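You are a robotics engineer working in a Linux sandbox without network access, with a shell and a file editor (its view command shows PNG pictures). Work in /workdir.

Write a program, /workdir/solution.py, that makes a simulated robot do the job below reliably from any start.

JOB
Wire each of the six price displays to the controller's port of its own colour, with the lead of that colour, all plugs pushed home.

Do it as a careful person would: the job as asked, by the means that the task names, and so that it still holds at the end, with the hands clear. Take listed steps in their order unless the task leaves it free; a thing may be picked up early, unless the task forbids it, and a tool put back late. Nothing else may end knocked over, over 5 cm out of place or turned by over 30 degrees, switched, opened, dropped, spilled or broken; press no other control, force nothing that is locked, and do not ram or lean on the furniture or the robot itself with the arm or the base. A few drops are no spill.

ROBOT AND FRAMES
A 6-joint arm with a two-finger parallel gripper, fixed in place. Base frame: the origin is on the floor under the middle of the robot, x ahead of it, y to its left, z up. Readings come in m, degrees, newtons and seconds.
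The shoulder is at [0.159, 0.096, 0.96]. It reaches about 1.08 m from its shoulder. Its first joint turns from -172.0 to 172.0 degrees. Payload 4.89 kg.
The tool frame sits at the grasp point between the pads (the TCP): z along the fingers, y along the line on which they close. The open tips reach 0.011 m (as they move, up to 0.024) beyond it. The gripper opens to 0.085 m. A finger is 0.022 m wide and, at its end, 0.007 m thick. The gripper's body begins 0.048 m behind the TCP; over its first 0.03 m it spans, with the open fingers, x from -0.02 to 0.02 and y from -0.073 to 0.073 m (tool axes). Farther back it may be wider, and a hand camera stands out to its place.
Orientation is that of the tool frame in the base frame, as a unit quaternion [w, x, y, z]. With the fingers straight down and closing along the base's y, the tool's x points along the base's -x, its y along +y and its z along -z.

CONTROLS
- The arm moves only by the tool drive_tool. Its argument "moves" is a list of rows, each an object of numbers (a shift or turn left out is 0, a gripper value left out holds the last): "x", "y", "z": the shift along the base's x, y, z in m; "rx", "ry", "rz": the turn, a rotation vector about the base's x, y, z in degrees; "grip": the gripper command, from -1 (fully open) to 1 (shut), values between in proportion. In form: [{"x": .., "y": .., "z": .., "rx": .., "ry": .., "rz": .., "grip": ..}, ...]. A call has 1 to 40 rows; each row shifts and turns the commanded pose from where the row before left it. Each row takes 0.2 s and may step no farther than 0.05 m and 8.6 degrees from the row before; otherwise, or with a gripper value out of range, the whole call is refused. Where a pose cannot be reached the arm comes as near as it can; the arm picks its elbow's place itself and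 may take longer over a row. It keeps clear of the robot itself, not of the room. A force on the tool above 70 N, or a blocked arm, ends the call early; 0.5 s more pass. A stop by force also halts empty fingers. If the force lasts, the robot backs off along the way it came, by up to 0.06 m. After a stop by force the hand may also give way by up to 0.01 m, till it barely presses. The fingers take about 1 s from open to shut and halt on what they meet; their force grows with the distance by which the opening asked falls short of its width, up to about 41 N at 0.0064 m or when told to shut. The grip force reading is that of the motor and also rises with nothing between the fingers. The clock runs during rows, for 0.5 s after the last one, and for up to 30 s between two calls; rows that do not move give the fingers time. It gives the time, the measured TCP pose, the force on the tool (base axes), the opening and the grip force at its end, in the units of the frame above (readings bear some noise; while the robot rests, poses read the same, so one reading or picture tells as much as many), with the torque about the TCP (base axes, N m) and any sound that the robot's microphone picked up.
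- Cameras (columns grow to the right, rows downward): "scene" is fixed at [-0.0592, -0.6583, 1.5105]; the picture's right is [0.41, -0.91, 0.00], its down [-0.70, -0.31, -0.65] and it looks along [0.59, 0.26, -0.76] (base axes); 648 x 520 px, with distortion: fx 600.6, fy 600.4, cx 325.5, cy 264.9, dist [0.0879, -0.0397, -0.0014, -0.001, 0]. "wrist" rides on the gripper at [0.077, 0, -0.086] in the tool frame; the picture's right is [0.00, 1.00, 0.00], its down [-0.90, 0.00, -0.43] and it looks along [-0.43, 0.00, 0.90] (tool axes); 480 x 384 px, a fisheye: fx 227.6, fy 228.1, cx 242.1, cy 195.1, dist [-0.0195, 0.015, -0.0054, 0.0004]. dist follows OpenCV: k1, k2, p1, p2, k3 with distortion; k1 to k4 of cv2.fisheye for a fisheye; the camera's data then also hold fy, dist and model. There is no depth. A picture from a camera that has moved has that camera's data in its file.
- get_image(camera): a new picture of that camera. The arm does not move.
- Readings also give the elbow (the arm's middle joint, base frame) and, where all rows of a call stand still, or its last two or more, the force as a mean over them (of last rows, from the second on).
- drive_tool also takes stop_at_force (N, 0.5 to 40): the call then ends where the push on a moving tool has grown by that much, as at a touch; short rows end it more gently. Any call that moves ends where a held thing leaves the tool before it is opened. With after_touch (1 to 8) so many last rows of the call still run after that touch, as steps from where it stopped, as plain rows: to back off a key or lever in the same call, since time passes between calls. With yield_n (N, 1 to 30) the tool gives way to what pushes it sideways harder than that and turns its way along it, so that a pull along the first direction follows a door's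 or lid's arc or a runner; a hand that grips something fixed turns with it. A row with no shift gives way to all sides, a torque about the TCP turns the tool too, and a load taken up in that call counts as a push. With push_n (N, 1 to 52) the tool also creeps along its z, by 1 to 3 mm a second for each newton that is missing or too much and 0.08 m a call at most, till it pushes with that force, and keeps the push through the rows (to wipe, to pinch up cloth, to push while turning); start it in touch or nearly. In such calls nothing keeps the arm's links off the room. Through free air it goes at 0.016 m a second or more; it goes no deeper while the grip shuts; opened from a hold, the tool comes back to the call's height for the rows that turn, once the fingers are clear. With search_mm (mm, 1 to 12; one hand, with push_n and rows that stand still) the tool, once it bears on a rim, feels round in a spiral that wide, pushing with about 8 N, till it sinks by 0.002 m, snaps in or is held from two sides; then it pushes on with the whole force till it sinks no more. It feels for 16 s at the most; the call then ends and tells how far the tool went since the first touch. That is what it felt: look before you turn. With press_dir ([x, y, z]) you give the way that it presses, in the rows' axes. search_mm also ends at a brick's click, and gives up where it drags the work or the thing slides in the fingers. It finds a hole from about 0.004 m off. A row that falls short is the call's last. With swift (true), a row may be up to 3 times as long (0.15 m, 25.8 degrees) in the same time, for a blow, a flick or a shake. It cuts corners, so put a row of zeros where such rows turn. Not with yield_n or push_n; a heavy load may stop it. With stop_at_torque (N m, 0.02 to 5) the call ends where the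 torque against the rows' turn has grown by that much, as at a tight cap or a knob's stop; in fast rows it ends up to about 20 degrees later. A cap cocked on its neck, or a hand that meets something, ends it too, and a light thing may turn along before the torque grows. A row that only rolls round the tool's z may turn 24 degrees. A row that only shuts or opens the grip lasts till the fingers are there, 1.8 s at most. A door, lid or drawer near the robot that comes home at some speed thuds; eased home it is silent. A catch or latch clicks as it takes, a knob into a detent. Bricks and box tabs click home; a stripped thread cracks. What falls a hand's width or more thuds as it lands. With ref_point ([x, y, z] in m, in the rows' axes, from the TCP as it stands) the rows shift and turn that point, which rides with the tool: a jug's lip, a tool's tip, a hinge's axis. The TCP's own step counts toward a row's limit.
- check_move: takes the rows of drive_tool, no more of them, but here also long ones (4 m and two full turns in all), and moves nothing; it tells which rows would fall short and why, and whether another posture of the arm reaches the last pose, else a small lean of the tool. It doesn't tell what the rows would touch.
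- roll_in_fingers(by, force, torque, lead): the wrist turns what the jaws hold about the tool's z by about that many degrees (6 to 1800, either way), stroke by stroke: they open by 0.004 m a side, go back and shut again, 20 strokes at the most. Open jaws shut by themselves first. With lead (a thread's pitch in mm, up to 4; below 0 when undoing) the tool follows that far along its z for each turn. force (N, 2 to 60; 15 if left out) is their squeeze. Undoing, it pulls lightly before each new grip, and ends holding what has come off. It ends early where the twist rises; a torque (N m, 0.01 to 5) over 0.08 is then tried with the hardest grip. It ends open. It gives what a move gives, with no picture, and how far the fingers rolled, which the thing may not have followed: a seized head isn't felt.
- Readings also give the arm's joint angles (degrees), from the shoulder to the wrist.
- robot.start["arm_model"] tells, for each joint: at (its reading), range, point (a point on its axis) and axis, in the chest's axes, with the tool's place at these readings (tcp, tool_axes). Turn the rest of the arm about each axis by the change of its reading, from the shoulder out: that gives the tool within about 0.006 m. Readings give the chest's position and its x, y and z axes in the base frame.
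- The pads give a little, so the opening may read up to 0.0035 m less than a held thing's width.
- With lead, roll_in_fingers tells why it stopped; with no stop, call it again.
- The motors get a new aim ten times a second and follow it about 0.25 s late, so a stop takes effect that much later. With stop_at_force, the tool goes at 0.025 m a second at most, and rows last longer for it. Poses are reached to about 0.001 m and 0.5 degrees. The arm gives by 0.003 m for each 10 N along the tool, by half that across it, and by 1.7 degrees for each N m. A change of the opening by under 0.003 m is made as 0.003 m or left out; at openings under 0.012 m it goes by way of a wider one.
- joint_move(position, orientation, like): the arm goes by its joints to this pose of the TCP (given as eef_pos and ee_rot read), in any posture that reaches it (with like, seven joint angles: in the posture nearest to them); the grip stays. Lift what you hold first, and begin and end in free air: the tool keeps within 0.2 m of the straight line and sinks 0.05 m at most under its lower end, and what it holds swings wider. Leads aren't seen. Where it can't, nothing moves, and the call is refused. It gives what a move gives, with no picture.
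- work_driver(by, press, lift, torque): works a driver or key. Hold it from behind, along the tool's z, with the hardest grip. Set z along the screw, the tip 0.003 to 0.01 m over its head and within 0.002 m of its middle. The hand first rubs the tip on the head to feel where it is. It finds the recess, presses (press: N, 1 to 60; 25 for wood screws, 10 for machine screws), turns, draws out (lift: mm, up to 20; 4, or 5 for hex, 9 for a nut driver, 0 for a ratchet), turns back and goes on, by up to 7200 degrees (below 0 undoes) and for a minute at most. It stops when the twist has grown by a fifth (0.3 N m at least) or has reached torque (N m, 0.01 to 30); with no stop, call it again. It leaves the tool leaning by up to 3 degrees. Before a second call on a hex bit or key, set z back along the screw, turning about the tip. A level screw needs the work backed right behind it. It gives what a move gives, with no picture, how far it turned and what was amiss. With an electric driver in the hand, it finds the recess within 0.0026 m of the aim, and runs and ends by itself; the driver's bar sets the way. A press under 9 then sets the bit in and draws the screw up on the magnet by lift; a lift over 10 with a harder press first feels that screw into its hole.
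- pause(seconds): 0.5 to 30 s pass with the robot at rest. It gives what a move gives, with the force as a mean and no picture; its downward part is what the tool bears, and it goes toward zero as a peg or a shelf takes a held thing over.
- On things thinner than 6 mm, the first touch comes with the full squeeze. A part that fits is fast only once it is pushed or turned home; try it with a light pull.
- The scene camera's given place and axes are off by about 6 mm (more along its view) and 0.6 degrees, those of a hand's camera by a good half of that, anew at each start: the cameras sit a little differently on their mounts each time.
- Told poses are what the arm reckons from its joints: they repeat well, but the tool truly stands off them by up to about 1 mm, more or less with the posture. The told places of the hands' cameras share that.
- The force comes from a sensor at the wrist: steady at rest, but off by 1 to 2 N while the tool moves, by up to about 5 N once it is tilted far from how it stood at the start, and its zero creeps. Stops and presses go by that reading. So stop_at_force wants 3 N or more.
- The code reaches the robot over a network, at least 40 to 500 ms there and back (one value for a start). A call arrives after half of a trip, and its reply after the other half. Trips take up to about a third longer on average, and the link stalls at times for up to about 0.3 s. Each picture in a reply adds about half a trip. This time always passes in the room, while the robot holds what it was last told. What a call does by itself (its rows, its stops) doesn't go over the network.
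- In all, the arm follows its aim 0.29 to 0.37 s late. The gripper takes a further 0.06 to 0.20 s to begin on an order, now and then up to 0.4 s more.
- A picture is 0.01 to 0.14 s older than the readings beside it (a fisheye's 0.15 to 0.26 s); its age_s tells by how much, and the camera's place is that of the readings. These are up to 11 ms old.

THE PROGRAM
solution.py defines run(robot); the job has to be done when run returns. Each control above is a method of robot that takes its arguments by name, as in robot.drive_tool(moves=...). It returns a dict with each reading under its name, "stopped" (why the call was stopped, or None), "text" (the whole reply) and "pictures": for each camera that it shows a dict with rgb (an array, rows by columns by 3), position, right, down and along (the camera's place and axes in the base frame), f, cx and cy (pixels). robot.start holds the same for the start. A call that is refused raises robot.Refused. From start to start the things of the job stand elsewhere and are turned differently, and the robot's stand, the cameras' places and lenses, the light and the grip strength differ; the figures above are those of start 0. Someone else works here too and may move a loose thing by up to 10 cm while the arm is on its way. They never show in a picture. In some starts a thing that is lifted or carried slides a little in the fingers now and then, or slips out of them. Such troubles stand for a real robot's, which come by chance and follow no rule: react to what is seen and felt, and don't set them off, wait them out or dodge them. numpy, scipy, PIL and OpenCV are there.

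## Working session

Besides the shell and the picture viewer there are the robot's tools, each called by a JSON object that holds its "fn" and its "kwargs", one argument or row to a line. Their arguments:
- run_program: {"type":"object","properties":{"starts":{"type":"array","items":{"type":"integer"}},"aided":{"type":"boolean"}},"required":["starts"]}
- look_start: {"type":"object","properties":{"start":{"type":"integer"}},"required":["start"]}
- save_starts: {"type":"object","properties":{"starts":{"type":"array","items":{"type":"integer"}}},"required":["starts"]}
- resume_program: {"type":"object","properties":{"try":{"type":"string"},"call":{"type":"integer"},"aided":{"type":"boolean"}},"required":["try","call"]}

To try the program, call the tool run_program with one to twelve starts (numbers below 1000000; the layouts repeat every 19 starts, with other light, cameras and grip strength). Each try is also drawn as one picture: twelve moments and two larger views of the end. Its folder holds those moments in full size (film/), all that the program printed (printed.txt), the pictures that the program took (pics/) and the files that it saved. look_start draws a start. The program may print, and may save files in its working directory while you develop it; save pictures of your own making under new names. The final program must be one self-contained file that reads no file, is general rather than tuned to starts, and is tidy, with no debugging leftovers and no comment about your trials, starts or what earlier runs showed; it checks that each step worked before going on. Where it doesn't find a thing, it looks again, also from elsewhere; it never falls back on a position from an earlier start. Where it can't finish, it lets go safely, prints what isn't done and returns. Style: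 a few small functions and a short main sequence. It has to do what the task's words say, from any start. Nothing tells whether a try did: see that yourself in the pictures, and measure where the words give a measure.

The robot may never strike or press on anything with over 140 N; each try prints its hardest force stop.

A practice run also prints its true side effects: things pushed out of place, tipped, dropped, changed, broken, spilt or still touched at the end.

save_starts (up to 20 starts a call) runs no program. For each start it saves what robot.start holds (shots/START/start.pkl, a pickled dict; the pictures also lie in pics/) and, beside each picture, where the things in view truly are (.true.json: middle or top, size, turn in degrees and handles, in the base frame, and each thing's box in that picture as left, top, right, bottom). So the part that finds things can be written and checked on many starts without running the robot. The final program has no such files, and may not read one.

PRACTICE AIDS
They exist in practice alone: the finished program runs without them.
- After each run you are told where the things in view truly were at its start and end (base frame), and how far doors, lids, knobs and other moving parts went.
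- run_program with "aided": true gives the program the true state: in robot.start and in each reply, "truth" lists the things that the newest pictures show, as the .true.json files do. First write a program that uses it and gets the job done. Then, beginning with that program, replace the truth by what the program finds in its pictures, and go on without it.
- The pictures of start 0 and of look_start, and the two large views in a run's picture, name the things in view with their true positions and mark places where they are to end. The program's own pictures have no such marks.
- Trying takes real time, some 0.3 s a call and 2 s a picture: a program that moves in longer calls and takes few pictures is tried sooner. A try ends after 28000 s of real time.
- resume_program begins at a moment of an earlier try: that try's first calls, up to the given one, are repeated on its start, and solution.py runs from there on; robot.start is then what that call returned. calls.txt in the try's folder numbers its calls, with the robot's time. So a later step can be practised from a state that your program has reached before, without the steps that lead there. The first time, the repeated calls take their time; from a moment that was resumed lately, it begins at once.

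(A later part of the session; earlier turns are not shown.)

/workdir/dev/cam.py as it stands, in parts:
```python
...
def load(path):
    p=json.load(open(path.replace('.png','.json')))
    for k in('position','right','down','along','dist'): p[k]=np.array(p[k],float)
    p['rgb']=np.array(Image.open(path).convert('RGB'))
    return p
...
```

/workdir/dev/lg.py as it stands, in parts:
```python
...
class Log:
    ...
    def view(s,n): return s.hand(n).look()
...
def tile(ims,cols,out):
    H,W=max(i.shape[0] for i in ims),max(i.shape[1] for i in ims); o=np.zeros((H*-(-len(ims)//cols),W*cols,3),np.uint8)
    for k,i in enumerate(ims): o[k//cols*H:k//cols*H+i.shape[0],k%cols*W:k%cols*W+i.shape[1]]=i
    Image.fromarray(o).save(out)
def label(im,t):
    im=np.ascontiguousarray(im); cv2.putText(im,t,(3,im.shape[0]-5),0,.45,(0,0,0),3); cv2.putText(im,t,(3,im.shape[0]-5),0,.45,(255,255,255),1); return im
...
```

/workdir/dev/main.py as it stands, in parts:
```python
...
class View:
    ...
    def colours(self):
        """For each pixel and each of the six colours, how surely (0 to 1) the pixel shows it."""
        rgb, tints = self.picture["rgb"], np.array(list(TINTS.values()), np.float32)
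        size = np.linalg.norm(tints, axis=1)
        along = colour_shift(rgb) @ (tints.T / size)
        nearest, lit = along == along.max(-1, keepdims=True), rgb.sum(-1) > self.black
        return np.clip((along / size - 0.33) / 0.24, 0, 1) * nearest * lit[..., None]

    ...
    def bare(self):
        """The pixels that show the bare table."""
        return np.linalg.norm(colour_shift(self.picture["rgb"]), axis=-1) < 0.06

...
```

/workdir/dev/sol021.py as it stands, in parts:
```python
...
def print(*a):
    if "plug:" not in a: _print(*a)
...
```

{"fn": "run_program", "kwargs": {
  "starts": [4,5,6,13,14,16,17,18,19,34]
}}

```text
start 4: the program ran to its end; ended at 2468 s after 1470 calls; force stops 0; side effects: none; picture: runs/021_start4/film.png
truly, at the start (base frame, m): red lead middle [0.587, -0.396, 0.742]; red flat plug middle [0.666, -0.487, 0.745], turned -149.0 degrees; red round plug middle [0.629, -0.51, 0.746], turned -149.0 degrees; orange lead middle [0.683, -0.397, 0.742]; orange flat plug middle [0.756, -0.493, 0.745], turned -153.0 degrees; orange round plug middle [0.717, -0.513, 0.746], turned -153.0 degrees; yellow lead middle [0.386, -0.349, 0.743]; yellow flat plug middle [0.399, -0.463, 0.745], turned 176.0 degrees; yellow round plug middle [0.359, -0.473, 0.746], turned 176.0 degrees; green lead middle [0.215, -0.305, 0.743]; green flat plug middle [0.216, -0.427, 0.746], turned 170.0 degrees; green round plug middle [0.173, -0.419, 0.746], turned 171.0 degrees; blue lead middle [0.444, -0.374, 0.743]; blue flat plug middle [0.492, -0.486, 0.745], turned -165.0 degrees; blue round plug middle [0.452, -0.492, 0.746], turned -172.0 degrees; purple lead middle [0.261, -0.411, 0.742]
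truly, at the end (base frame, m): red lead middle [0.637, -0.471, 0.757]; red flat plug middle [0.516, -0.556, 0.776], turned 180.0 degrees; red round plug middle [0.763, -0.557, 0.775], turned -179.0 degrees; orange lead middle [0.599, -0.456, 0.764]; orange flat plug middle [0.482, -0.556, 0.776], turned 180.0 degrees; orange round plug middle [0.689, -0.557, 0.776], turned -180.0 degrees; yellow lead middle [0.532, -0.459, 0.759]; yellow flat plug middle [0.55, -0.557, 0.776], turned -180.0 degrees; yellow round plug middle [0.614, -0.556, 0.776], turned -177.0 degrees; green lead middle [0.358, -0.442, 0.753]; green flat plug middle [0.414, -0.556, 0.776], turned -180.0 degrees; green round plug middle [0.315, -0.557, 0.776], turned -179.0 degrees; blue lead middle [0.341, -0.474, 0.766]; blue flat plug middle [0.38, -0.556, 0.776], turned 0.0 degrees; blue round plug middle [0.241, -0.557, 0.776], turned 0.0 degrees; purple lead middle [0.308, -0.467, 0.759]

start 5: the program ran to its end; ended at 1188 s after 752 calls; force stops 0; side effects: none; picture: runs/021_start5/film.png
truly, at the start (base frame, m): red lead middle [0.718, -0.459, 0.742]; red flat plug middle [0.723, -0.58, 0.745], turned 172.0 degrees; red round plug middle [0.68, -0.574, 0.746], turned 172.0 degrees; orange lead middle [0.785, -0.396, 0.742]; orange flat plug middle [0.793, -0.517, 0.745], turned 174.0 degrees; orange round plug middle [0.749, -0.512, 0.746], turned 174.0 degrees; yellow lead middle [0.459, -0.414, 0.742]; yellow flat plug middle [0.451, -0.535, 0.745], turned 166.0 degrees; yellow round plug middle [0.408, -0.524, 0.746], turned 166.0 degrees; green lead middle [0.178, -0.41, 0.742]; green flat plug middle [0.261, -0.498, 0.745], turned -147.0 degrees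; green round plug middle [0.225, -0.522, 0.746], turned -147.0 degrees; blue lead middle [0.612, -0.447, 0.742]; blue flat plug middle [0.585, -0.565, 0.745], turned 157.0 degrees; blue round plug middle [0.545, -0.547, 0.746], turned 157.0 degrees; purple lead middle [0.36, -0.452, 0.742]
truly, at the end (base frame, m): red lead middle [0.691, -0.515, 0.765]; red flat plug middle [0.566, -0.606, 0.776], turned 180.0 degrees; red round plug middle [0.813, -0.607, 0.776], turned 0.0 degrees; orange lead middle [0.636, -0.52, 0.761]; orange flat plug middle [0.532, -0.606, 0.776], turned 180.0 degrees; orange round plug middle [0.739, -0.607, 0.776], turned -180.0 degrees; yellow lead middle [0.626, -0.496, 0.757]; yellow flat plug middle [0.6, -0.606, 0.776], turned 180.0 degrees; yellow round plug middle [0.665, -0.607, 0.776], turned -180.0 degrees; green lead middle [0.412, -0.49, 0.757]; green flat plug middle [0.464, -0.606, 0.776], turned -180.0 degrees; green round plug middle [0.365, -0.607, 0.776], turned 180.0 degrees; blue lead middle [0.359, -0.493, 0.759]; blue flat plug middle [0.43, -0.606, 0.776], turned -180.0 degrees; blue round plug middle [0.291, -0.607, 0.776], turned 180.0 degrees; purple lead middle [0.359, -0.515, 0.756]

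start 6: the program ran to its end; ended at 1156 s after 697 calls; force stops 0; side effects: none; picture: runs/021_start6/film.png
truly, at the start (base frame, m): red lead middle [0.613, -0.485, 0.742]; red flat plug middle [0.567, -0.597, 0.745], turned 147.0 degrees; red round plug middle [0.53, -0.574, 0.746], turned 147.0 degrees; orange lead middle [0.71, -0.433, 0.742]; orange flat plug middle [0.694, -0.553, 0.745], turned 162.0 degrees; orange round plug middle [0.652, -0.54, 0.746], turned 162.0 degrees; yellow lead middle [0.35, -0.479, 0.742]; yellow flat plug middle [0.331, -0.598, 0.745], turned 162.0 degrees; yellow round plug middle [0.289, -0.585, 0.746], turned 160.0 degrees; green lead middle [0.189, -0.421, 0.743]; green flat plug middle [0.124, -0.521, 0.745], turned 142.0 degrees; green round plug middle [0.09, -0.493, 0.746], turned 140.0 degrees; blue lead middle [0.388, -0.441, 0.744]; blue flat plug middle [0.414, -0.56, 0.745], turned -176.0 degrees; blue round plug middle [0.372, -0.56, 0.746], turned 175.0 degrees; purple lead middle [0.21, -0.474, 0.743]
truly, at the end (base frame, m): red lead middle [0.539, -0.576, 0.758]; red flat plug middle [0.416, -0.656, 0.776], turned 179.0 degrees; red round plug middle [0.663, -0.657, 0.776], turned 180.0 degrees; orange lead middle [0.484, -0.573, 0.764]; orange flat plug middle [0.382, -0.656, 0.776], turned 180.0 degrees; orange round plug middle [0.589, -0.657, 0.776], turned -180.0 degrees; yellow lead middle [0.503, -0.55, 0.757]; yellow flat plug middle [0.45, -0.656, 0.776], turned 180.0 degrees; yellow round plug middle [0.515, -0.657, 0.776], turned -180.0 degrees; green lead middle [0.27, -0.557, 0.762]; green flat plug middle [0.314, -0.657, 0.776], turned -180.0 degrees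; green round plug middle [0.215, -0.657, 0.776], turned -180.0 degrees; blue lead middle [0.254, -0.591, 0.77]; blue flat plug middle [0.28, -0.656, 0.775], turned 180.0 degrees; blue round plug middle [0.141, -0.657, 0.776], turned 180.0 degrees; purple lead middle [0.232, -0.598, 0.765]

start 13: the program ran to its end; ended at 1409 s after 938 calls; force stops 0; side effects: none; picture: runs/021_start13/film.png
truly, at the start (base frame, m): red lead middle [0.57, -0.411, 0.742]; red flat plug middle [0.621, -0.521, 0.745], turned -166.0 degrees; red round plug middle [0.578, -0.532, 0.746], turned -166.0 degrees; orange lead middle [0.655, -0.37, 0.742]; orange flat plug middle [0.722, -0.471, 0.745], turned -157.0 degrees; orange round plug middle [0.681, -0.489, 0.746], turned -157.0 degrees; yellow lead middle [0.367, -0.324, 0.742]; yellow flat plug middle [0.387, -0.443, 0.746], turned 179.0 degrees; yellow round plug middle [0.343, -0.443, 0.746], turned 179.0 degrees; green lead middle [0.152, -0.334, 0.742]; green flat plug middle [0.138, -0.455, 0.745], turned 163.0 degrees; green round plug middle [0.096, -0.442, 0.746], turned 163.0 degrees; blue lead middle [0.412, -0.396, 0.742]; blue flat plug middle [0.434, -0.496, 0.745], turned -150.0 degrees; blue round plug middle [0.396, -0.518, 0.746], turned -150.0 degrees; purple lead middle [0.267, -0.395, 0.742]
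truly, at the end (base frame, m): red lead middle [0.588, -0.476, 0.761]; red flat plug middle [0.466, -0.556, 0.776], turned 180.0 degrees; red round plug middle [0.713, -0.557, 0.776], turned -180.0 degrees; orange lead middle [0.545, -0.479, 0.759]; orange flat plug middle [0.432, -0.556, 0.776], turned 179.0 degrees; orange round plug middle [0.639, -0.557, 0.776], turned -179.0 degrees; yellow lead middle [0.55, -0.448, 0.759]; yellow flat plug middle [0.5, -0.556, 0.776], turned 180.0 degrees; yellow round plug middle [0.565, -0.557, 0.776], turned 180.0 degrees; green lead middle [0.318, -0.44, 0.759]; green flat plug middle [0.364, -0.556, 0.776], turned -180.0 degrees; green round plug middle [0.265, -0.557, 0.776], turned 180.0 degrees; blue lead middle [0.285, -0.452, 0.754]; blue flat plug middle [0.33, -0.556, 0.776], turned -180.0 degrees; blue round plug middle [0.191, -0.556, 0.775], turned 179.0 degrees; purple lead middle [0.259, -0.465, 0.758]

start 14: the program ran to its end; ended at 1311 s after 770 calls; force stops 0; side effects: none; picture: runs/021_start14/film.png
truly, at the start (base frame, m): red lead middle [0.591, -0.45, 0.742]; red flat plug middle [0.638, -0.562, 0.745], turned -167.0 degrees; red round plug middle [0.596, -0.572, 0.746], turned -167.0 degrees; orange lead middle [0.73, -0.381, 0.742]; orange flat plug middle [0.782, -0.49, 0.745], turned -165.0 degrees; orange round plug middle [0.74, -0.502, 0.746], turned -165.0 degrees; yellow lead middle [0.49, -0.406, 0.744]; yellow flat plug middle [0.458, -0.524, 0.745], turned 153.0 degrees; yellow round plug middle [0.42, -0.502, 0.746], turned 154.0 degrees; green lead middle [0.187, -0.375, 0.742]; green flat plug middle [0.203, -0.49, 0.745], turned 180.0 degrees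; green round plug middle [0.186, -0.497, 0.746], turned -175.0 degrees; blue lead middle [0.529, -0.44, 0.742]; blue flat plug middle [0.552, -0.558, 0.745], turned -176.0 degrees; blue round plug middle [0.51, -0.559, 0.746], turned 173.0 degrees; purple lead middle [0.262, -0.367, 0.742]
truly, at the end (base frame, m): red lead middle [0.63, -0.526, 0.763]; red flat plug middle [0.516, -0.606, 0.776], turned 180.0 degrees; red round plug middle [0.763, -0.607, 0.776], turned -180.0 degrees; orange lead middle [0.584, -0.516, 0.764]; orange flat plug middle [0.482, -0.606, 0.776], turned 180.0 degrees; orange round plug middle [0.689, -0.607, 0.776], turned -180.0 degrees; yellow lead middle [0.612, -0.503, 0.759]; yellow flat plug middle [0.55, -0.606, 0.776], turned 180.0 degrees; yellow round plug middle [0.615, -0.607, 0.776], turned -180.0 degrees; green lead middle [0.355, -0.491, 0.755]; green flat plug middle [0.414, -0.606, 0.776], turned -179.0 degrees; green round plug middle [0.315, -0.607, 0.776], turned 180.0 degrees; blue lead middle [0.31, -0.493, 0.759]; blue flat plug middle [0.38, -0.606, 0.776], turned -180.0 degrees; blue round plug middle [0.241, -0.607, 0.776], turned 180.0 degrees; purple lead middle [0.308, -0.515, 0.76]

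start 16: the program ran to its end; ended at 1250 s after 710 calls; force stops 0; side effects: none; picture: runs/021_start16/film.png
truly, at the start (base frame, m): red lead middle [0.523, -0.38, 0.742]; red flat plug middle [0.527, -0.501, 0.745], turned 172.0 degrees; red round plug middle [0.484, -0.494, 0.746], turned 172.0 degrees; orange lead middle [0.675, -0.381, 0.742]; orange flat plug middle [0.625, -0.491, 0.745], turned 145.0 degrees; orange round plug middle [0.589, -0.466, 0.746], turned 145.0 degrees; yellow lead middle [0.335, -0.356, 0.742]; yellow flat plug middle [0.333, -0.477, 0.745], turned 169.0 degrees; yellow round plug middle [0.29, -0.469, 0.746], turned 169.0 degrees; green lead middle [0.137, -0.323, 0.742]; green flat plug middle [0.123, -0.443, 0.745], turned 163.0 degrees; green round plug middle [0.081, -0.431, 0.746], turned 163.0 degrees; blue lead middle [0.457, -0.348, 0.742]; blue flat plug middle [0.444, -0.468, 0.745], turned 163.0 degrees; blue round plug middle [0.402, -0.456, 0.746], turned 163.0 degrees; purple lead middle [0.202, -0.374, 0.742]
truly, at the end (base frame, m): red lead middle [0.535, -0.473, 0.76]; red flat plug middle [0.416, -0.556, 0.776], turned 180.0 degrees; red round plug middle [0.663, -0.557, 0.776], turned -180.0 degrees; orange lead middle [0.493, -0.476, 0.761]; orange flat plug middle [0.382, -0.556, 0.776], turned 179.0 degrees; orange round plug middle [0.589, -0.557, 0.776], turned -180.0 degrees; yellow lead middle [0.5, -0.448, 0.759]; yellow flat plug middle [0.45, -0.556, 0.776], turned 180.0 degrees; yellow round plug middle [0.515, -0.557, 0.776], turned -180.0 degrees; green lead middle [0.273, -0.44, 0.766]; green flat plug middle [0.314, -0.556, 0.776], turned 180.0 degrees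; green round plug middle [0.215, -0.557, 0.776], turned 180.0 degrees; blue lead middle [0.207, -0.451, 0.763]; blue flat plug middle [0.28, -0.556, 0.776], turned 180.0 degrees; blue round plug middle [0.141, -0.557, 0.776], turned 180.0 degrees; purple lead middle [0.206, -0.466, 0.773]

start 17: the program ran to its end; ended at 1326 s after 763 calls; force stops 0; side effects: none; picture: runs/021_start17/film.png
truly, at the start (base frame, m): red lead middle [0.669, -0.444, 0.742]; red flat plug middle [0.635, -0.56, 0.745], turned 154.0 degrees; red round plug middle [0.596, -0.541, 0.746], turned 154.0 degrees; orange lead middle [0.756, -0.361, 0.742]; orange flat plug middle [0.779, -0.48, 0.745], turned -179.0 degrees; orange round plug middle [0.735, -0.481, 0.746], turned -179.0 degrees; yellow lead middle [0.363, -0.427, 0.742]; yellow flat plug middle [0.412, -0.535, 0.745], turned -161.0 degrees; yellow round plug middle [0.371, -0.55, 0.746], turned -161.0 degrees; green lead middle [0.134, -0.363, 0.742]; green flat plug middle [0.217, -0.451, 0.745], turned -147.0 degrees; green round plug middle [0.18, -0.475, 0.746], turned -147.0 degrees; blue lead middle [0.48, -0.433, 0.742]; blue flat plug middle [0.544, -0.535, 0.745], turned -159.0 degrees; blue round plug middle [0.503, -0.552, 0.746], turned -159.0 degrees; purple lead middle [0.293, -0.361, 0.742]
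truly, at the end (base frame, m): red lead middle [0.635, -0.511, 0.771]; red flat plug middle [0.516, -0.606, 0.776], turned 180.0 degrees; red round plug middle [0.763, -0.607, 0.776], turned 0.0 degrees; orange lead middle [0.575, -0.521, 0.768]; orange flat plug middle [0.482, -0.606, 0.776], turned -180.0 degrees; orange round plug middle [0.689, -0.607, 0.776], turned -180.0 degrees; yellow lead middle [0.59, -0.497, 0.756]; yellow flat plug middle [0.55, -0.606, 0.776], turned 180.0 degrees; yellow round plug middle [0.615, -0.607, 0.776], turned -180.0 degrees; green lead middle [0.362, -0.49, 0.757]; green flat plug middle [0.414, -0.606, 0.776], turned -179.0 degrees; green round plug middle [0.315, -0.607, 0.776], turned 180.0 degrees; blue lead middle [0.31, -0.493, 0.758]; blue flat plug middle [0.38, -0.607, 0.776], turned -180.0 degrees; blue round plug middle [0.241, -0.607, 0.776], turned 180.0 degrees; purple lead middle [0.309, -0.515, 0.757]

start 18: the program ran to its end; ended at 1448 s after 913 calls; force stops 0; side effects: none; picture: runs/021_start18/film.png
truly, at the start (base frame, m): red lead middle [0.702, -0.382, 0.743]; red flat plug middle [0.667, -0.499, 0.745], turned 153.0 degrees; red round plug middle [0.622, -0.474, 0.746], turned 150.0 degrees; orange lead middle [0.634, -0.45, 0.742]; orange flat plug middle [0.637, -0.57, 0.745], turned 169.0 degrees; orange round plug middle [0.593, -0.565, 0.746], turned 172.0 degrees; yellow lead middle [0.437, -0.389, 0.742]; yellow flat plug middle [0.437, -0.51, 0.745], turned 170.0 degrees; yellow round plug middle [0.393, -0.502, 0.746], turned 170.0 degrees; green lead middle [0.185, -0.331, 0.742]; green flat plug middle [0.232, -0.443, 0.745], turned -168.0 degrees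; green round plug middle [0.189, -0.452, 0.746], turned -168.0 degrees; blue lead middle [0.56, -0.411, 0.742]; blue flat plug middle [0.519, -0.525, 0.745], turned 147.0 degrees; blue round plug middle [0.482, -0.501, 0.746], turned 147.0 degrees; purple lead middle [0.366, -0.452, 0.742]
truly, at the end (base frame, m): red lead middle [0.606, -0.525, 0.758]; red flat plug middle [0.516, -0.607, 0.776], turned -180.0 degrees; red round plug middle [0.762, -0.606, 0.776], turned -178.0 degrees; orange lead middle [0.588, -0.52, 0.756]; orange flat plug middle [0.482, -0.606, 0.776], turned 180.0 degrees; orange round plug middle [0.689, -0.607, 0.776], turned -180.0 degrees; yellow lead middle [0.601, -0.499, 0.759]; yellow flat plug middle [0.55, -0.607, 0.776], turned 180.0 degrees; yellow round plug middle [0.615, -0.607, 0.777], turned -180.0 degrees; green lead middle [0.367, -0.49, 0.758]; green flat plug middle [0.414, -0.606, 0.776], turned -180.0 degrees; green round plug middle [0.315, -0.607, 0.776], turned 180.0 degrees; blue lead middle [0.31, -0.494, 0.754]; blue flat plug middle [0.38, -0.606, 0.776], turned -180.0 degrees; blue round plug middle [0.241, -0.607, 0.776], turned 180.0 degrees; purple lead middle [0.306, -0.514, 0.76]

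start 19: the program ran to its end; ended at 2064 s after 1257 calls; force stops 0; side effects: none; picture: runs/021_start19/film.png
truly, at the start (base frame, m): red lead middle [0.707, -0.385, 0.744]; red flat plug middle [0.663, -0.496, 0.746], turned 148.0 degrees; red round plug middle [0.624, -0.474, 0.746], turned 148.0 degrees; orange lead middle [0.705, -0.457, 0.743]; orange flat plug middle [0.746, -0.57, 0.745], turned -172.0 degrees; orange round plug middle [0.703, -0.579, 0.746], turned -169.0 degrees; yellow lead middle [0.551, -0.41, 0.743]; yellow flat plug middle [0.504, -0.52, 0.745], turned 153.0 degrees; yellow round plug middle [0.469, -0.499, 0.746], turned 145.0 degrees; green lead middle [0.182, -0.381, 0.742]; green flat plug middle [0.264, -0.47, 0.745], turned -148.0 degrees; green round plug middle [0.227, -0.493, 0.746], turned -148.0 degrees; blue lead middle [0.618, -0.45, 0.743]; blue flat plug middle [0.651, -0.567, 0.745], turned -173.0 degrees; blue round plug middle [0.609, -0.57, 0.746], turned 179.0 degrees; purple lead middle [0.44, -0.437, 0.742]
truly, at the end (base frame, m): red lead middle [0.689, -0.525, 0.764]; red flat plug middle [0.566, -0.606, 0.776], turned 179.0 degrees; red round plug middle [0.813, -0.607, 0.776], turned 0.0 degrees; orange lead middle [0.646, -0.529, 0.762]; orange flat plug middle [0.532, -0.606, 0.776], turned 180.0 degrees; orange round plug middle [0.739, -0.607, 0.776], turned 0.0 degrees; yellow lead middle [0.644, -0.496, 0.758]; yellow flat plug middle [0.6, -0.606, 0.776], turned 180.0 degrees; yellow round plug middle [0.665, -0.607, 0.776], turned 180.0 degrees; green lead middle [0.418, -0.49, 0.758]; green flat plug middle [0.464, -0.606, 0.776], turned 180.0 degrees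; green round plug middle [0.365, -0.607, 0.776], turned 180.0 degrees; blue lead middle [0.382, -0.497, 0.756]; blue flat plug middle [0.43, -0.607, 0.776], turned 180.0 degrees; blue round plug middle [0.291, -0.607, 0.776], turned 179.0 degrees; purple lead middle [0.354, -0.516, 0.757]

start 34: the program ran to its end; ended at 5679 s after 3751 calls; force stops 0; side effects: none; picture: runs/021_start34/film.png
truly, at the start (base frame, m): red lead middle [0.595, -0.402, 0.743]; red flat plug middle [0.673, -0.493, 0.746], turned -150.0 degrees; red round plug middle [0.636, -0.516, 0.746], turned -154.0 degrees; orange lead middle [0.716, -0.433, 0.742]; orange flat plug middle [0.793, -0.526, 0.745], turned -145.0 degrees; orange round plug middle [0.754, -0.548, 0.746], turned -156.0 degrees; yellow lead middle [0.423, -0.417, 0.742]; yellow flat plug middle [0.451, -0.535, 0.745], turned -177.0 degrees; yellow round plug middle [0.407, -0.538, 0.746], turned -177.0 degrees; green lead middle [0.215, -0.402, 0.742]; green flat plug middle [0.206, -0.523, 0.745], turned 165.0 degrees; green round plug middle [0.163, -0.512, 0.746], turned 165.0 degrees; blue lead middle [0.598, -0.453, 0.743]; blue flat plug middle [0.609, -0.578, 0.745], turned 167.0 degrees; blue round plug middle [0.562, -0.562, 0.746], turned -174.0 degrees; purple lead middle [0.326, -0.389, 0.742]
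truly, at the end (base frame, m): red lead middle [0.78, -0.446, 0.756]; red flat plug middle [0.715, -0.397, 0.747], turned 127.0 degrees; red round plug middle [0.763, -0.606, 0.776], turned -179.0 degrees; orange lead middle [0.764, -0.42, 0.743]; orange flat plug middle [0.812, -0.542, 0.745], turned -165.0 degrees; orange round plug middle [0.713, -0.532, 0.746], turned 175.0 degrees; yellow lead middle [0.55, -0.506, 0.759]; yellow flat plug middle [0.55, -0.607, 0.776], turned 180.0 degrees; yellow round plug middle [0.615, -0.607, 0.776], turned 180.0 degrees; green lead middle [0.362, -0.49, 0.757]; green flat plug middle [0.414, -0.607, 0.776], turned -180.0 degrees; green round plug middle [0.315, -0.607, 0.776], turned -180.0 degrees; blue lead middle [0.308, -0.493, 0.758]; blue flat plug middle [0.38, -0.606, 0.775], turned -180.0 degrees; blue round plug middle [0.241, -0.607, 0.776], turned 180.0 degrees; purple lead middle [0.48, -0.509, 0.765]
Not done: the red flat plug isn't home in its socket
Not done: the orange flat plug isn't home in its socket
Not done: the orange round plug isn't home in its socket
Not done: the yellow flat plug isn't home in its socket
Not done: the yellow round plug isn't home in its socket
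Not done: the purple round plug isn't home in its socket
```

```bash
cd /workdir; python3 dev/brief.py 021_34 | cut -c1-190 | head -90
```

```text
== 021_start34 
30 of(-72,289,24) m.10 !by it doesn't lie free
49 of(-72,288,23) m.08 !by it doesn't lie free
69 of(-72,289,23) m.09 TOW(-170,240)>(-226,220) g2.4
106 of(-124,264,28) m.09 !by it doesn't lie free
126 or(-241,216,-0) m.24 !by it doesn't lie free
145 of(-124,265,27) m.08 !by it doesn't lie free
165 or(-243,216,-0) m.25 !by it doesn't lie free
185 or(-243,216,-0) m.23 TOW(-207,285)>(-192,311) g2.4
218 or(-290,258,152) m.21 !by it doesn't lie free
238 or(-291,258,153) m.22 !by it doesn't lie free
258 or(-296,264,141) m.23 TOW(-228,238)>(-185,213) stop g2.7
294 or(-253,214,-177) m.20 !by it doesn't lie free
314 pf(-112,-119,-1) m.28 g15.9 h(1,0.8,-7) S+ P
362 pr(-108,-163,-39) m.34 TOW(-172,-100)>(-234,-49) stop g2.7
401 pr(-186,-78,-17) m1.00
411 pr(-190,-73,-10) m1.00 TOW(-224,-67)>(-268,-42) stop g0.8 !ingers missed its cord
437 pr(-185,-70,1) m1.00
447 pr(-189,-77,-10) m1.00 TOW(-223,-71)>(-262,-64) stop g0 !ingers missed its cord
473 pr(-187,-81,-9) m1.00
483 pr(-190,-82,-10) m1.00 TOW(-224,-76)>(-273,-85) stop g0 !ingers missed its cord
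509 pr(-190,-88,-12) m1.00
519 pr(-187,-88,-13) m1.00 TOW(-236,-78)>(-295,-89) g2.4
555 pr(-259,136,38) m1.00
565 pr(-270,140,54) m1.00 TOW(-167,60)>(-77,-47) g2.4
611 pr(-354,-43,-170) m1.00
621 pr(-358,-45,-165) m1.00 TOW(-100,-41)>(-71,-47) g1.9
653 pr(-343,-28,164) m1.00
663 pr(-353,-37,-176) m1.00 TOW(-179,-32)>(-85,-66) stop g1.1
704 pr(-242,-101,-64) m1.00
714 pr(-239,-105,-61) m1.00 TOW(-266,-36)>(-284,11) stop g2.4
750 pr(-278,-14,-82) m1.00
760 pr(-274,-15,-75) m1.00 TOW(-285,29)>(-231,74) stop g2.4
798 pr(-296,62,-160) m1.00
808 pr(-293,58,-152) m1.00 TOW(-186,60)>(-106,60) g2.7
848 rf(-127,207,31) m.01 g15.9 h(0,0.6,-5) S+ P
900 rr(-104,169,51) m.02 TOW(-129,138)>(-224,83) stop g1.9
942 rr(-217,129,82) m.02 TOW(-222,90)>(-236,52) stop g2.7
976 rr(-246,94,105) m.02 TOW(-237,61)>(-244,21) stop g2.4
1011 rr(-258,61,111) m.02 TOW(-244,29)>(-238,-10) stop g2.7
1046 rr(-270,29,129) m.02 TOW(-245,-2)>(-225,-37) stop g2.7
1080 rr(-262,-10,141) m.02 g11.1 h(1,0.2,-5) S P P P P+ P stop
1148 yf(-62,-88,-73) m.07 g15.9 h(2,0.5,-8) S+ P
1201 yr(-208,3,-69) m.18 TOW(-228,104)>(-241,141) stop g2.7 C@1213[-228.3,105.1,4.2]2.8
1233 yr(-168,-92,-61) m.18 g11.1 h(1,0.6,-5) S+ P
1289 gf(-98,-259,-14) m.05 g15.9 h(2,0.4,-6) S+ P
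1344 gr(-110,-294,-57) m.09 g11.6 h(2,0.1,-7) S+ P
1393 br(-59,106,26) m.46 TOW(-99,78)>(-134,58) g2.7
1427 br(-94,88,40) m.10 stop !came down on something
1452 br(-94,88,40) m.10 stop !came down on something
1477 br(-94,88,40) m.10 TOW(-167,28)>(-259,-50) g1.9
1521 br(-182,9,44) m.11 g11.6 h(2,0.3,-5) S+ P
1578 bf(-166,51,71) m.07 g15.9 h(2,0.8,-13) S P+ P
1630 pr(-243,126,-173) m.50 TOW(-208,130)>(-161,112) g2.7
1666 pr(47,179,16) m1.00
1676 pr(47,179,16) m1.00 TOW(-122,101)>(-218,-14) stop g0 !ingers missed its cord
1702 pr(-155,130,-36) m1.00
1712 pr(-155,130,-36) m1.00 TOW(-122,98)>(-84,52) g0 !ingers missed its cord
1738 pr(-151,126,-40) m1.00
1748 pr(-151,128,-36) m1.00 TOW(-123,98)>(-100,79) stop g0 !ingers missed its cord
1774 pr(-54,269,92) m1.00
1784 pr(-54,269,92) m1.00 TOW(-123,96)>(-173,9) stop g0 !ingers missed its cord
1810 pr(-156,125,-45) m1.00
1820 pr(-157,124,-48) m1.00 TOW(-122,97)>(-99,78) g0 !ingers missed its cord
1846 pr(-56,274,94) m1.00
1856 pr(-56,274,94) m1.00 TOW(-122,96)>(-162,26) stop g0 !ingers missed its cord
1882 pr(-58,268,102) m1.00
1892 pr(-58,268,102) m1.00 TOW(-122,97)>(-157,36) g0 !ingers missed its cord
1918 pr(-155,125,-44) m1.00
1928 pr(-60,273,102) m1.00 TOW(-124,95)>(-151,20) stop g0 !ingers missed its cord
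1953 pr(-154,171,-139) m1.00
1963 pr(-154,171,-139) m1.00 TOW(-124,96)>(-95,-71) g0 !ingers missed its cord
1989 pr(-168,211,176) m1.00
1999 pr(-168,211,176) m1.00 TOW(-122,98)>(-96,-50) g0 !ingers missed its cord
2024 pr(-159,128,-45) m1.00
2034 pr(-152,126,-40) m1.00 TOW(-179,148)>(-213,168) stop g2.4 C@2047[-185.8,151.4,2.7]3.7
2066 or(-195,221,10) m.25 !by it doesn't lie free
2085 or(-253,214,-176) m.20 TOW(-170,228)>(-121,237) stop g2.7
2121 or(-237,230,-123) m.24 TOW(-215,265)>(-201,302) g2.4
2155 or(-184,231,-165) m.19 g0 !t hold it by its sides
2182 or(-213,224,-169) m.27 !by it doesn't lie free
2202 or(-232,268,-143) m.27 TOW(-197,298)>(-163,318) g2.4
2235 of(-24,264,14) m.07 TOW(-192,248)>(-258,225) g2.4
2273 or(-204,225,10) m.18 !by it doesn't lie free
2293 or(-203,225,11) m.18 !by it doesn't lie free
2312 or(-207,225,8) m.21 TOW(-190,294)>(-175,320) g2.4
2345 of(-89,245,10) m.07 !by it doesn't lie free
2364 of(-90,245,10) m.07 !by it doesn't lie free
2384 pr(51,163,6) m1.00
2394 pr(51,163,6) m1.00 TOW(-102,140)>(-216,44) stop g1.9 stop C@2405[-103.3,139.9,2.4]2.6
```

```bash
cd /workdir && cat dev/t5.py; python3 - <<'E'
import sys; sys.path.insert(0,'dev')
from lg import *
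g=Log('021_34'); N=sorted(g.L); print(N[10:24])
PAL=np.array([(255,0,0),(255,140,0),(255,255,0),(0,200,0),(0,80,255),(190,0,255)])
ims=[]
for n in (24,33,max(m for m in N if m<=401)-2):
    v=g.view(n); ims.append(label(v.picture['rgb'].copy(),str(n)))
for n in (24,33,max(m for m in N if m<=401)-2):
    v=g.view(n); ims.append((v.colours@PAL).clip(0,255).astype(np.uint8)+(v.bare[...,None]*40*(v.colours.sum(-1,keepdims=True)==0)).astype(np.uint8))
tile(ims,3,'v/a.png')
E
```

```text
import sys; sys.path.insert(0,'dev')
from lg import *
ims=[]
for a in sys.argv[1:]:
    d,n=a.split(':'); g=Log(d); ns=[m for m in sorted(g.L) if m<=int(n)][-4:]; T=Table([g.view(m) for m in ns])
    pal=np.array([(255,0,0),(255,140,0),(255,255,0),(0,200,0),(0,80,255),(170,0,255)])
    im=np.clip(T.colours@pal+T.bare[...,None]*50+T.blind[...,None]*110,0,255).astype(np.uint8)[::-1,::-1]
    ims.append(label(cv2.resize(im,None,fx=.6,fy=.6,interpolation=cv2.INTER_AREA),a))
tile(ims,2,'v/a.png')
[24, 26, 28, 30, 33, 43, 45, 47, 49, 52, 63, 65, 67, 69]
```

View /workdir/v/a.png

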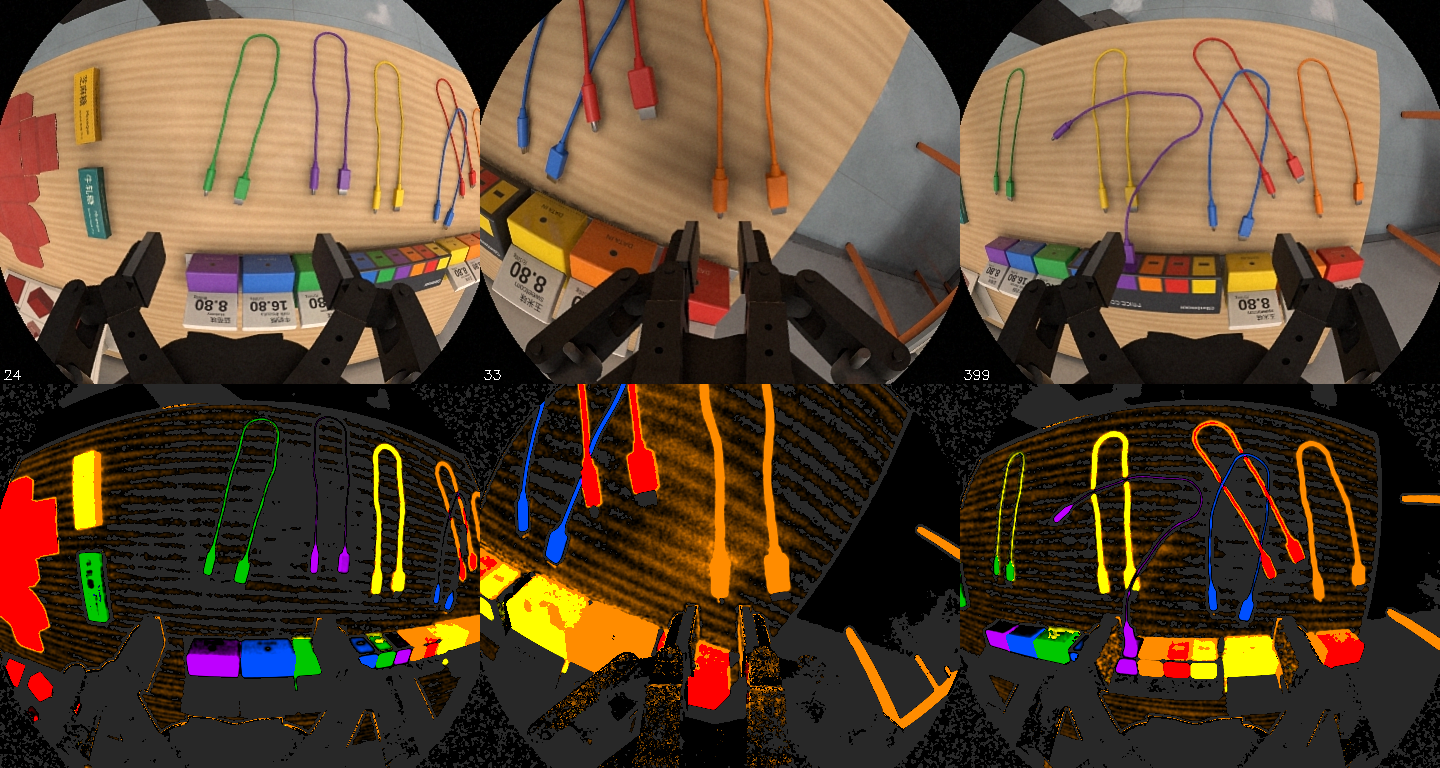

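{"fn": "save_starts", "kwargs": {
  "starts": [100,101,102,103,104,105,106,107,108,109,110,111,112,113,114,115,116,117,118,119]
}}

```text
shots/100: start.pkl, pics/000_scene.true.json, pics/000_wrist.true.json
shots/101: start.pkl, pics/000_scene.true.json, pics/000_wrist.true.json
shots/102: start.pkl, pics/000_scene.true.json, pics/000_wrist.true.json
shots/103: start.pkl, pics/000_scene.true.json, pics/000_wrist.true.json
shots/104: start.pkl, pics/000_scene.true.json, pics/000_wrist.true.json
shots/105: start.pkl, pics/000_scene.true.json, pics/000_wrist.true.json
shots/106: start.pkl, pics/000_scene.true.json, pics/000_wrist.true.json
shots/107: start.pkl, pics/000_scene.true.json, pics/000_wrist.true.json
shots/108: start.pkl, pics/000_scene.true.json, pics/000_wrist.true.json
shots/109: start.pkl, pics/000_scene.true.json, pics/000_wrist.true.json
shots/110: start.pkl, pics/000_scene.true.json, pics/000_wrist.true.json
shots/111: start.pkl, pics/000_scene.true.json, pics/000_wrist.true.json
shots/112: start.pkl, pics/000_scene.true.json, pics/000_wrist.true.json
shots/113: start.pkl, pics/000_scene.true.json, pics/000_wrist.true.json
shots/114: start.pkl, pics/000_scene.true.json, pics/000_wrist.true.json
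shots/115: start.pkl, pics/000_scene.true.json, pics/000_wrist.true.json
shots/116: start.pkl, pics/000_scene.true.json, pics/000_wrist.true.json
shots/117: start.pkl, pics/000_scene.true.json, pics/000_wrist.true.json
shots/118: start.pkl, pics/000_scene.true.json, pics/000_wrist.true.json
shots/119: start.pkl, pics/000_scene.true.json, pics/000_wrist.true.json
```

{"fn": "save_starts", "kwargs": {
  "starts": [120,121,122,123,124,125,126,127,128,129,130,131,132,133,134,135,136,137,138,139]
}}

```text
shots/120: start.pkl, pics/000_scene.true.json, pics/000_wrist.true.json
shots/121: start.pkl, pics/000_scene.true.json, pics/000_wrist.true.json
shots/122: start.pkl, pics/000_scene.true.json, pics/000_wrist.true.json
shots/123: start.pkl, pics/000_scene.true.json, pics/000_wrist.true.json
shots/124: start.pkl, pics/000_scene.true.json, pics/000_wrist.true.json
shots/125: start.pkl, pics/000_scene.true.json, pics/000_wrist.true.json
shots/126: start.pkl, pics/000_scene.true.json, pics/000_wrist.true.json
shots/127: start.pkl, pics/000_scene.true.json, pics/000_wrist.true.json
shots/128: start.pkl, pics/000_scene.true.json, pics/000_wrist.true.json
shots/129: start.pkl, pics/000_scene.true.json, pics/000_wrist.true.json
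shots/130: start.pkl, pics/000_scene.true.json, pics/000_wrist.true.json
shots/131: start.pkl, pics/000_scene.true.json, pics/000_wrist.true.json
shots/132: start.pkl, pics/000_scene.true.json, pics/000_wrist.true.json
shots/133: start.pkl, pics/000_scene.true.json, pics/000_wrist.true.json
shots/134: start.pkl, pics/000_scene.true.json, pics/000_wrist.true.json
shots/135: start.pkl, pics/000_scene.true.json, pics/000_wrist.true.json
shots/136: start.pkl, pics/000_scene.true.json, pics/000_wrist.true.json
shots/137: start.pkl, pics/000_scene.true.json, pics/000_wrist.true.json
shots/138: start.pkl, pics/000_scene.true.json, pics/000_wrist.true.json
shots/139: start.pkl, pics/000_scene.true.json, pics/000_wrist.true.json
```

{"fn": "save_starts", "kwargs": {
  "starts": [140,141,142,143,144,145,146,147,148,149,150,151,152,153,154,155,156,157,158,34]
}}

```text
shots/140: start.pkl, pics/000_scene.true.json, pics/000_wrist.true.json
shots/141: start.pkl, pics/000_scene.true.json, pics/000_wrist.true.json
shots/142: start.pkl, pics/000_scene.true.json, pics/000_wrist.true.json
shots/143: start.pkl, pics/000_scene.true.json, pics/000_wrist.true.json
shots/144: start.pkl, pics/000_scene.true.json, pics/000_wrist.true.json
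shots/145: start.pkl, pics/000_scene.true.json, pics/000_wrist.true.json
shots/146: start.pkl, pics/000_scene.true.json, pics/000_wrist.true.json
shots/147: start.pkl, pics/000_scene.true.json, pics/000_wrist.true.json
shots/148: start.pkl, pics/000_scene.true.json, pics/000_wrist.true.json
shots/149: start.pkl, pics/000_scene.true.json, pics/000_wrist.true.json
shots/150: start.pkl, pics/000_scene.true.json, pics/000_wrist.true.json
shots/151: start.pkl, pics/000_scene.true.json, pics/000_wrist.true.json
shots/152: start.pkl, pics/000_scene.true.json, pics/000_wrist.true.json
shots/153: start.pkl, pics/000_scene.true.json, pics/000_wrist.true.json
shots/154: start.pkl, pics/000_scene.true.json, pics/000_wrist.true.json
shots/155: start.pkl, pics/000_scene.true.json, pics/000_wrist.true.json
shots/156: start.pkl, pics/000_scene.true.json, pics/000_wrist.true.json
shots/157: start.pkl, pics/000_scene.true.json, pics/000_wrist.true.json
shots/158: start.pkl, pics/000_scene.true.json, pics/000_wrist.true.json
shots/34: start.pkl, pics/000_scene.true.json, pics/000_wrist.true.json
```

```bash
cd /workdir && for s in 4 5 6 13 14 16 17 18 19; do python3 dev/brief.py 021_$s | sed 's/ S+ P\b/ S+/g; s/ [a-z][a-z]([-0-9,]*) m[.0-9]* \(stop \)\?g[.0-9]* h([-0-9,.]*) S+$/ ok/' | grep -v '^[0-9]* ok$' | cut -c1-170; done; sed -i 's/S\\+(?=/S\\+ P(?=/' dev/brief.py
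```

```text
== 021_start4 
353 br(-82,16,-38) m.03 stop !came down on something
436 bf(-29,21,65) m.14 TOW(-66,-80)>(-136,-201) stop g0 !ingers missed its cord
462 bf(-29,28,65) m.30 TOW(-70,-77)>(-140,-198) g2
509 bf(-138,63,95) m.03 g16 C@529[-130.2,-4.5,49.7]4.5 !its cord is caught stop
551 bf(-144,4,30) m.17 !by it doesn't lie free
571 bf(-144,4,30) m.16 TOW(-190,-27)>(-250,-62) stop g2.7 C@585[-204.5,-35.8,3.7]5.0
605 bf(-162,0,44) m.19 !by it doesn't lie free
629 inspect yf-0.5/6.4 n=7 g16 P
658 inspect  n=7
666 bf(-162,0,44) m.19 !by it doesn't lie free
689 inspect  n=7
697 bf(-162,0,44) m.20 TOW(-209,-43)>(-248,-76) g3.1
737 inspect  n=7
745 bf(-213,-22,53) m.24 g10.9 !it stood on its edge
786 inspect  n=7
794 bf(-226,-6,84) m.25 !by it doesn't lie free
818 inspect  n=7
826 pr(-39,-186,20) m.03 g11.7 !s badly in the fingers stop
869 pr(-126,-299,-31) m.05 g11.7 h(3,-0.2,-16) S P P P P P P P+ P stop
921 pf(-39,-144,23) m.05 TOW(-116,-180)>(-202,-230) g2.7
1119 bf(-246,-22,93) m.25 TOW(-249,-61)>(-249,-111) stop g2
1159 inspect  n=11
1167 bf(-265,-71,112) m.24 !by it doesn't lie free
1190 inspect  n=11
1198 bf(-265,-71,112) m.23 !by it doesn't lie free
1222 inspect  n=11
1230 bf(-265,-71,112) m.24 TOW(-256,-104)>(-235,-161) g2
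1271 inspect  n=11
1279 bf(-272,-133,164) m.04 g18.3 !t hold it by its sides
1310 inspect  n=11
1318 bf(-272,-134,166) m.04 g17.9 !t hold it by its sides
1348 inspect  n=11
1356 bf(-273,-133,167) m.04 TOW(-229,-144)>(-183,-183) g2.3
1397 inspect  n=11
1461 inspect  n=12
end 1470|2468
== 021_start5 
555 rf(-37,207,-4) m.06 TOW(-126,222)>(-206,222) g2.9
645 rr(-93,157,9) m.05 TOW(-132,154)>(-231,171) stop g2.3
743 inspect  n=12
end 752|1188
== 021_start6 
658 inspect gr0.0/0.3 n=12 g11.1 P
688 inspect  n=12
end 697|1156
== 021_start13 
237 rf(-50,205,14) m.03 C@244[-54.1,204.7,41.4]4.1 !came down on something
261 rf(-50,206,14) m.03 C@268[-53.5,204.0,41.7]4.1 !came down on something
285 rf(-50,206,14) m.02 TOW(-136,183)>(-240,145) g2.9
332 inspect or-0.9/1.1 n=4 g11.7 P
362 inspect  n=4
424 inspect  n=5
486 yf(-130,-56,-7) m.13 TOW(-190,-50)>(-274,-19) stop g2.9
579 yr(-152,-69,-36) m.09 stop !came down on something
603 yr(-149,-66,-57) m.10 g0.9 !t hold it by its sides stop
629 yr(-136,-62,-56) m.09 TOW(-155,-33)>(-187,5) g3.3
717 pf(-56,-171,-21) m.03 g16.1 h(1,-0.4,-7) S+ stop
768 pr(-70,-213,-25) m.03 stop g11.7 h(1,0.1,-5) S+ stop
872 gr(-129,-311,-66) m.04 g11.7 h(1,-0.1,-5) S+ stop C@910[-12.6,-148.6,20.3]0.6
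929 inspect  n=12
end 938|1409
== 021_start14 
30 pf(-142,-157,19) m.22 !by it doesn't lie free
49 pf(-143,-157,17) m.21 TOW(-190,-171)>(-270,-171) g3.2
136 yr(-116,-47,-42) m.06 g11.6 h(2,-0.6,-5) S+ stop
189 gf(-130,-263,-3) m.17 TOW(-190,-262)>(-288,-245) stop g2.8
761 inspect  n=12
end 770|1310
== 021_start16 
496 pr(-54,-211,-19) m.38 TOW(-215,-110)>(-191,28) g2.4
543 pr(-131,-157,-78) m.03 g11.2 h(1,-0.2,-6) S+ stop
701 inspect  n=12
end 710|1250
== 021_start17 
242 gf(-170,-249,32) m.03 g16 h(2,-0.7,-5) S P+ P
409 bf(-53,53,49) m.06 g16 h(1,-0.3,-5) S P+ P
617 rr(-87,124,-37) m.03 !by it doesn't lie free
636 rr(-87,123,-37) m.03 !by it doesn't lie free
655 rr(-87,123,-36) m.03 TOW(-126,154)>(-226,237) g2.5
754 inspect  n=12
end 763|1326
== 021_start18 
87 bf(-94,40,48) m.04 g16 C@101[-105.0,29.1,22.9]2.3 !its cord is caught
124 bf(-107,18,58) m.03 g16 h(2,0.3,-5) S P P P P P+ P
178 rf(-122,203,-29) m.06 g16 h(3,0.6,-6) S P P P P P+ P
287 of(-51,173,-11) m.04 g16 C@310[-96.3,82.9,47.1]2.9 !its cord is caught C@312[-97.4,83.6,47.8]2.5
332 of(-89,81,-28) m.07 g16 C@351[-112.9,44.3,48.8]6.7 !its cord is caught stop
420 of(-103,53,-70) m.06 TOW(-115,86)>(-85,138) stop g2.9
461 inspect  n=5
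521 inspect rf-0.5/3.9 n=6 g16 P
551 inspect  n=6
819 gr(-161,-273,-63) m.32 TOW(-176,-241)>(-190,-204) g2.5
904 inspect  n=12
end 913|1448
== 021_start19 
180 rr(-149,104,-40) m.03 g11.6 h(2,0.4,-4) S !it has slipped
238 rr(-119,269,19) m.04 g11.6 h(2,0.8,-5) S P P P P+ P stop
286 br(-51,93,1) m.04 g11.6 C@306[-75.5,35.9,50.1]2.5 !its cord is caught stop
387 bf(-78,106,55) m.03 g15.9 stop C@407[-97.3,38.6,48.8]2.0 !its cord is caught C@411[-103.6,35.8,48.8]2.5 stop POP@418
434 inspect  n=4
581 of(-22,242,-38) m.05 TOW(-58,266)>(-153,321) g2.4 C@600[-106.4,293.6,4.3]3.0 C@605[-109.8,295.1,-3.8]2.3 C@608[-111.0,295.2,-3.6]3.7 C@611[-113.5,295.4,-2.7]5.3 C@614
628 inspect rr-1.5/-0.5 n=7 g11.2 P
658 inspect  n=7
666 of(-39,311,13) m.04 TOW(-145,271)>(-267,226) g2.7
771 yr(-127,-113,-36) m.52 TOW(-173,-82)>(-227,-37) stop g2
809 yf(-177,-70,-41) m.07 g16.8 !t hold it by its sides
836 yf(-177,-69,-42) m.08 g16.8 !t hold it by its sides
863 yf(-177,-68,-41) m.08 TOW(-203,-45)>(-235,-7) g2.7
950 yr(-149,-121,-19) m.10 stop !came down on something
975 yr(-142,-113,-67) m.11 g11.2 C@994[-141.8,-54.2,50.1]2.8 !its cord is caught stop
1017 yr(-147,-70,-51) m.10 TOW(-171,-38)>(-222,23) stop g2.7
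1218 inspect bf0.0/-1.8 n=12 g15.9 P
1248 inspect  n=12
end 1257|2063
```

```bash
cd /workdir && cat > dev/cast.py <<'E'
import sys; sys.path.insert(0,'dev')
from lg import *
import json,os
def truth(k,cam):
    t=json.load(open(f'shots/{k}/pics/000_{cam}.true.json')); return t
if __name__=='__main__':
    t=truth(0,'scene'); print(str(t)[:700])
    s=pickle.load(open('shots/0/start.pkl','rb')); print(s['pictures']['wrist'].keys())
    ks=[100+i for i in range(0,59,5)]
    ims=[cv2.resize(pickle.load(open(f'shots/{k}/start.pkl','rb'))['pictures'][c]['rgb'],(240,192)) for c in('wrist','scene') for k in ks]
    tile(ims,6,'v/a.png')
E
python3 dev/cast.py
```

```text
{'time_s': 0.0, 'things': [{'name': 'red lead', 'centre': [0.707, -0.385, 0.744], 'corners': [[0.739, -0.305, 0.744], [0.635, -0.456, 0.746], [0.674, -0.479, 0.747], [0.766, -0.324, 0.742]], 'top_z': 0.747, 'box': [335, 170, 412, 234]}, {'name': 'red flat plug', 'centre': [0.663, -0.496, 0.746], 'size': [0.016, 0.011, 0.045], 'yaw': 148.0, 'tilt': 88, 'foot_top_z': [0.74, 0.753], 'box': [410, 221, 430, 241]}, {'name': 'red round plug', 'centre': [0.624, -0.474, 0.746], 'size': [0.012, 0.012, 0.046], 'yaw': 148.0, 'tilt': 89, 'foot_top_z': [0.739, 0.752], 'box': [391, 233, 408, 251]}, {'name': 'orange lead', 'centre': [0.705, -0.457, 0.743], 'corners': [[0.707, -0.372, 0.742], [0.675, -0.378,
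dict_keys(['position', 'right', 'down', 'along', 'f', 'cx', 'cy', 'fy', 'dist', 'model', 'age_s', 'rgb'])
```

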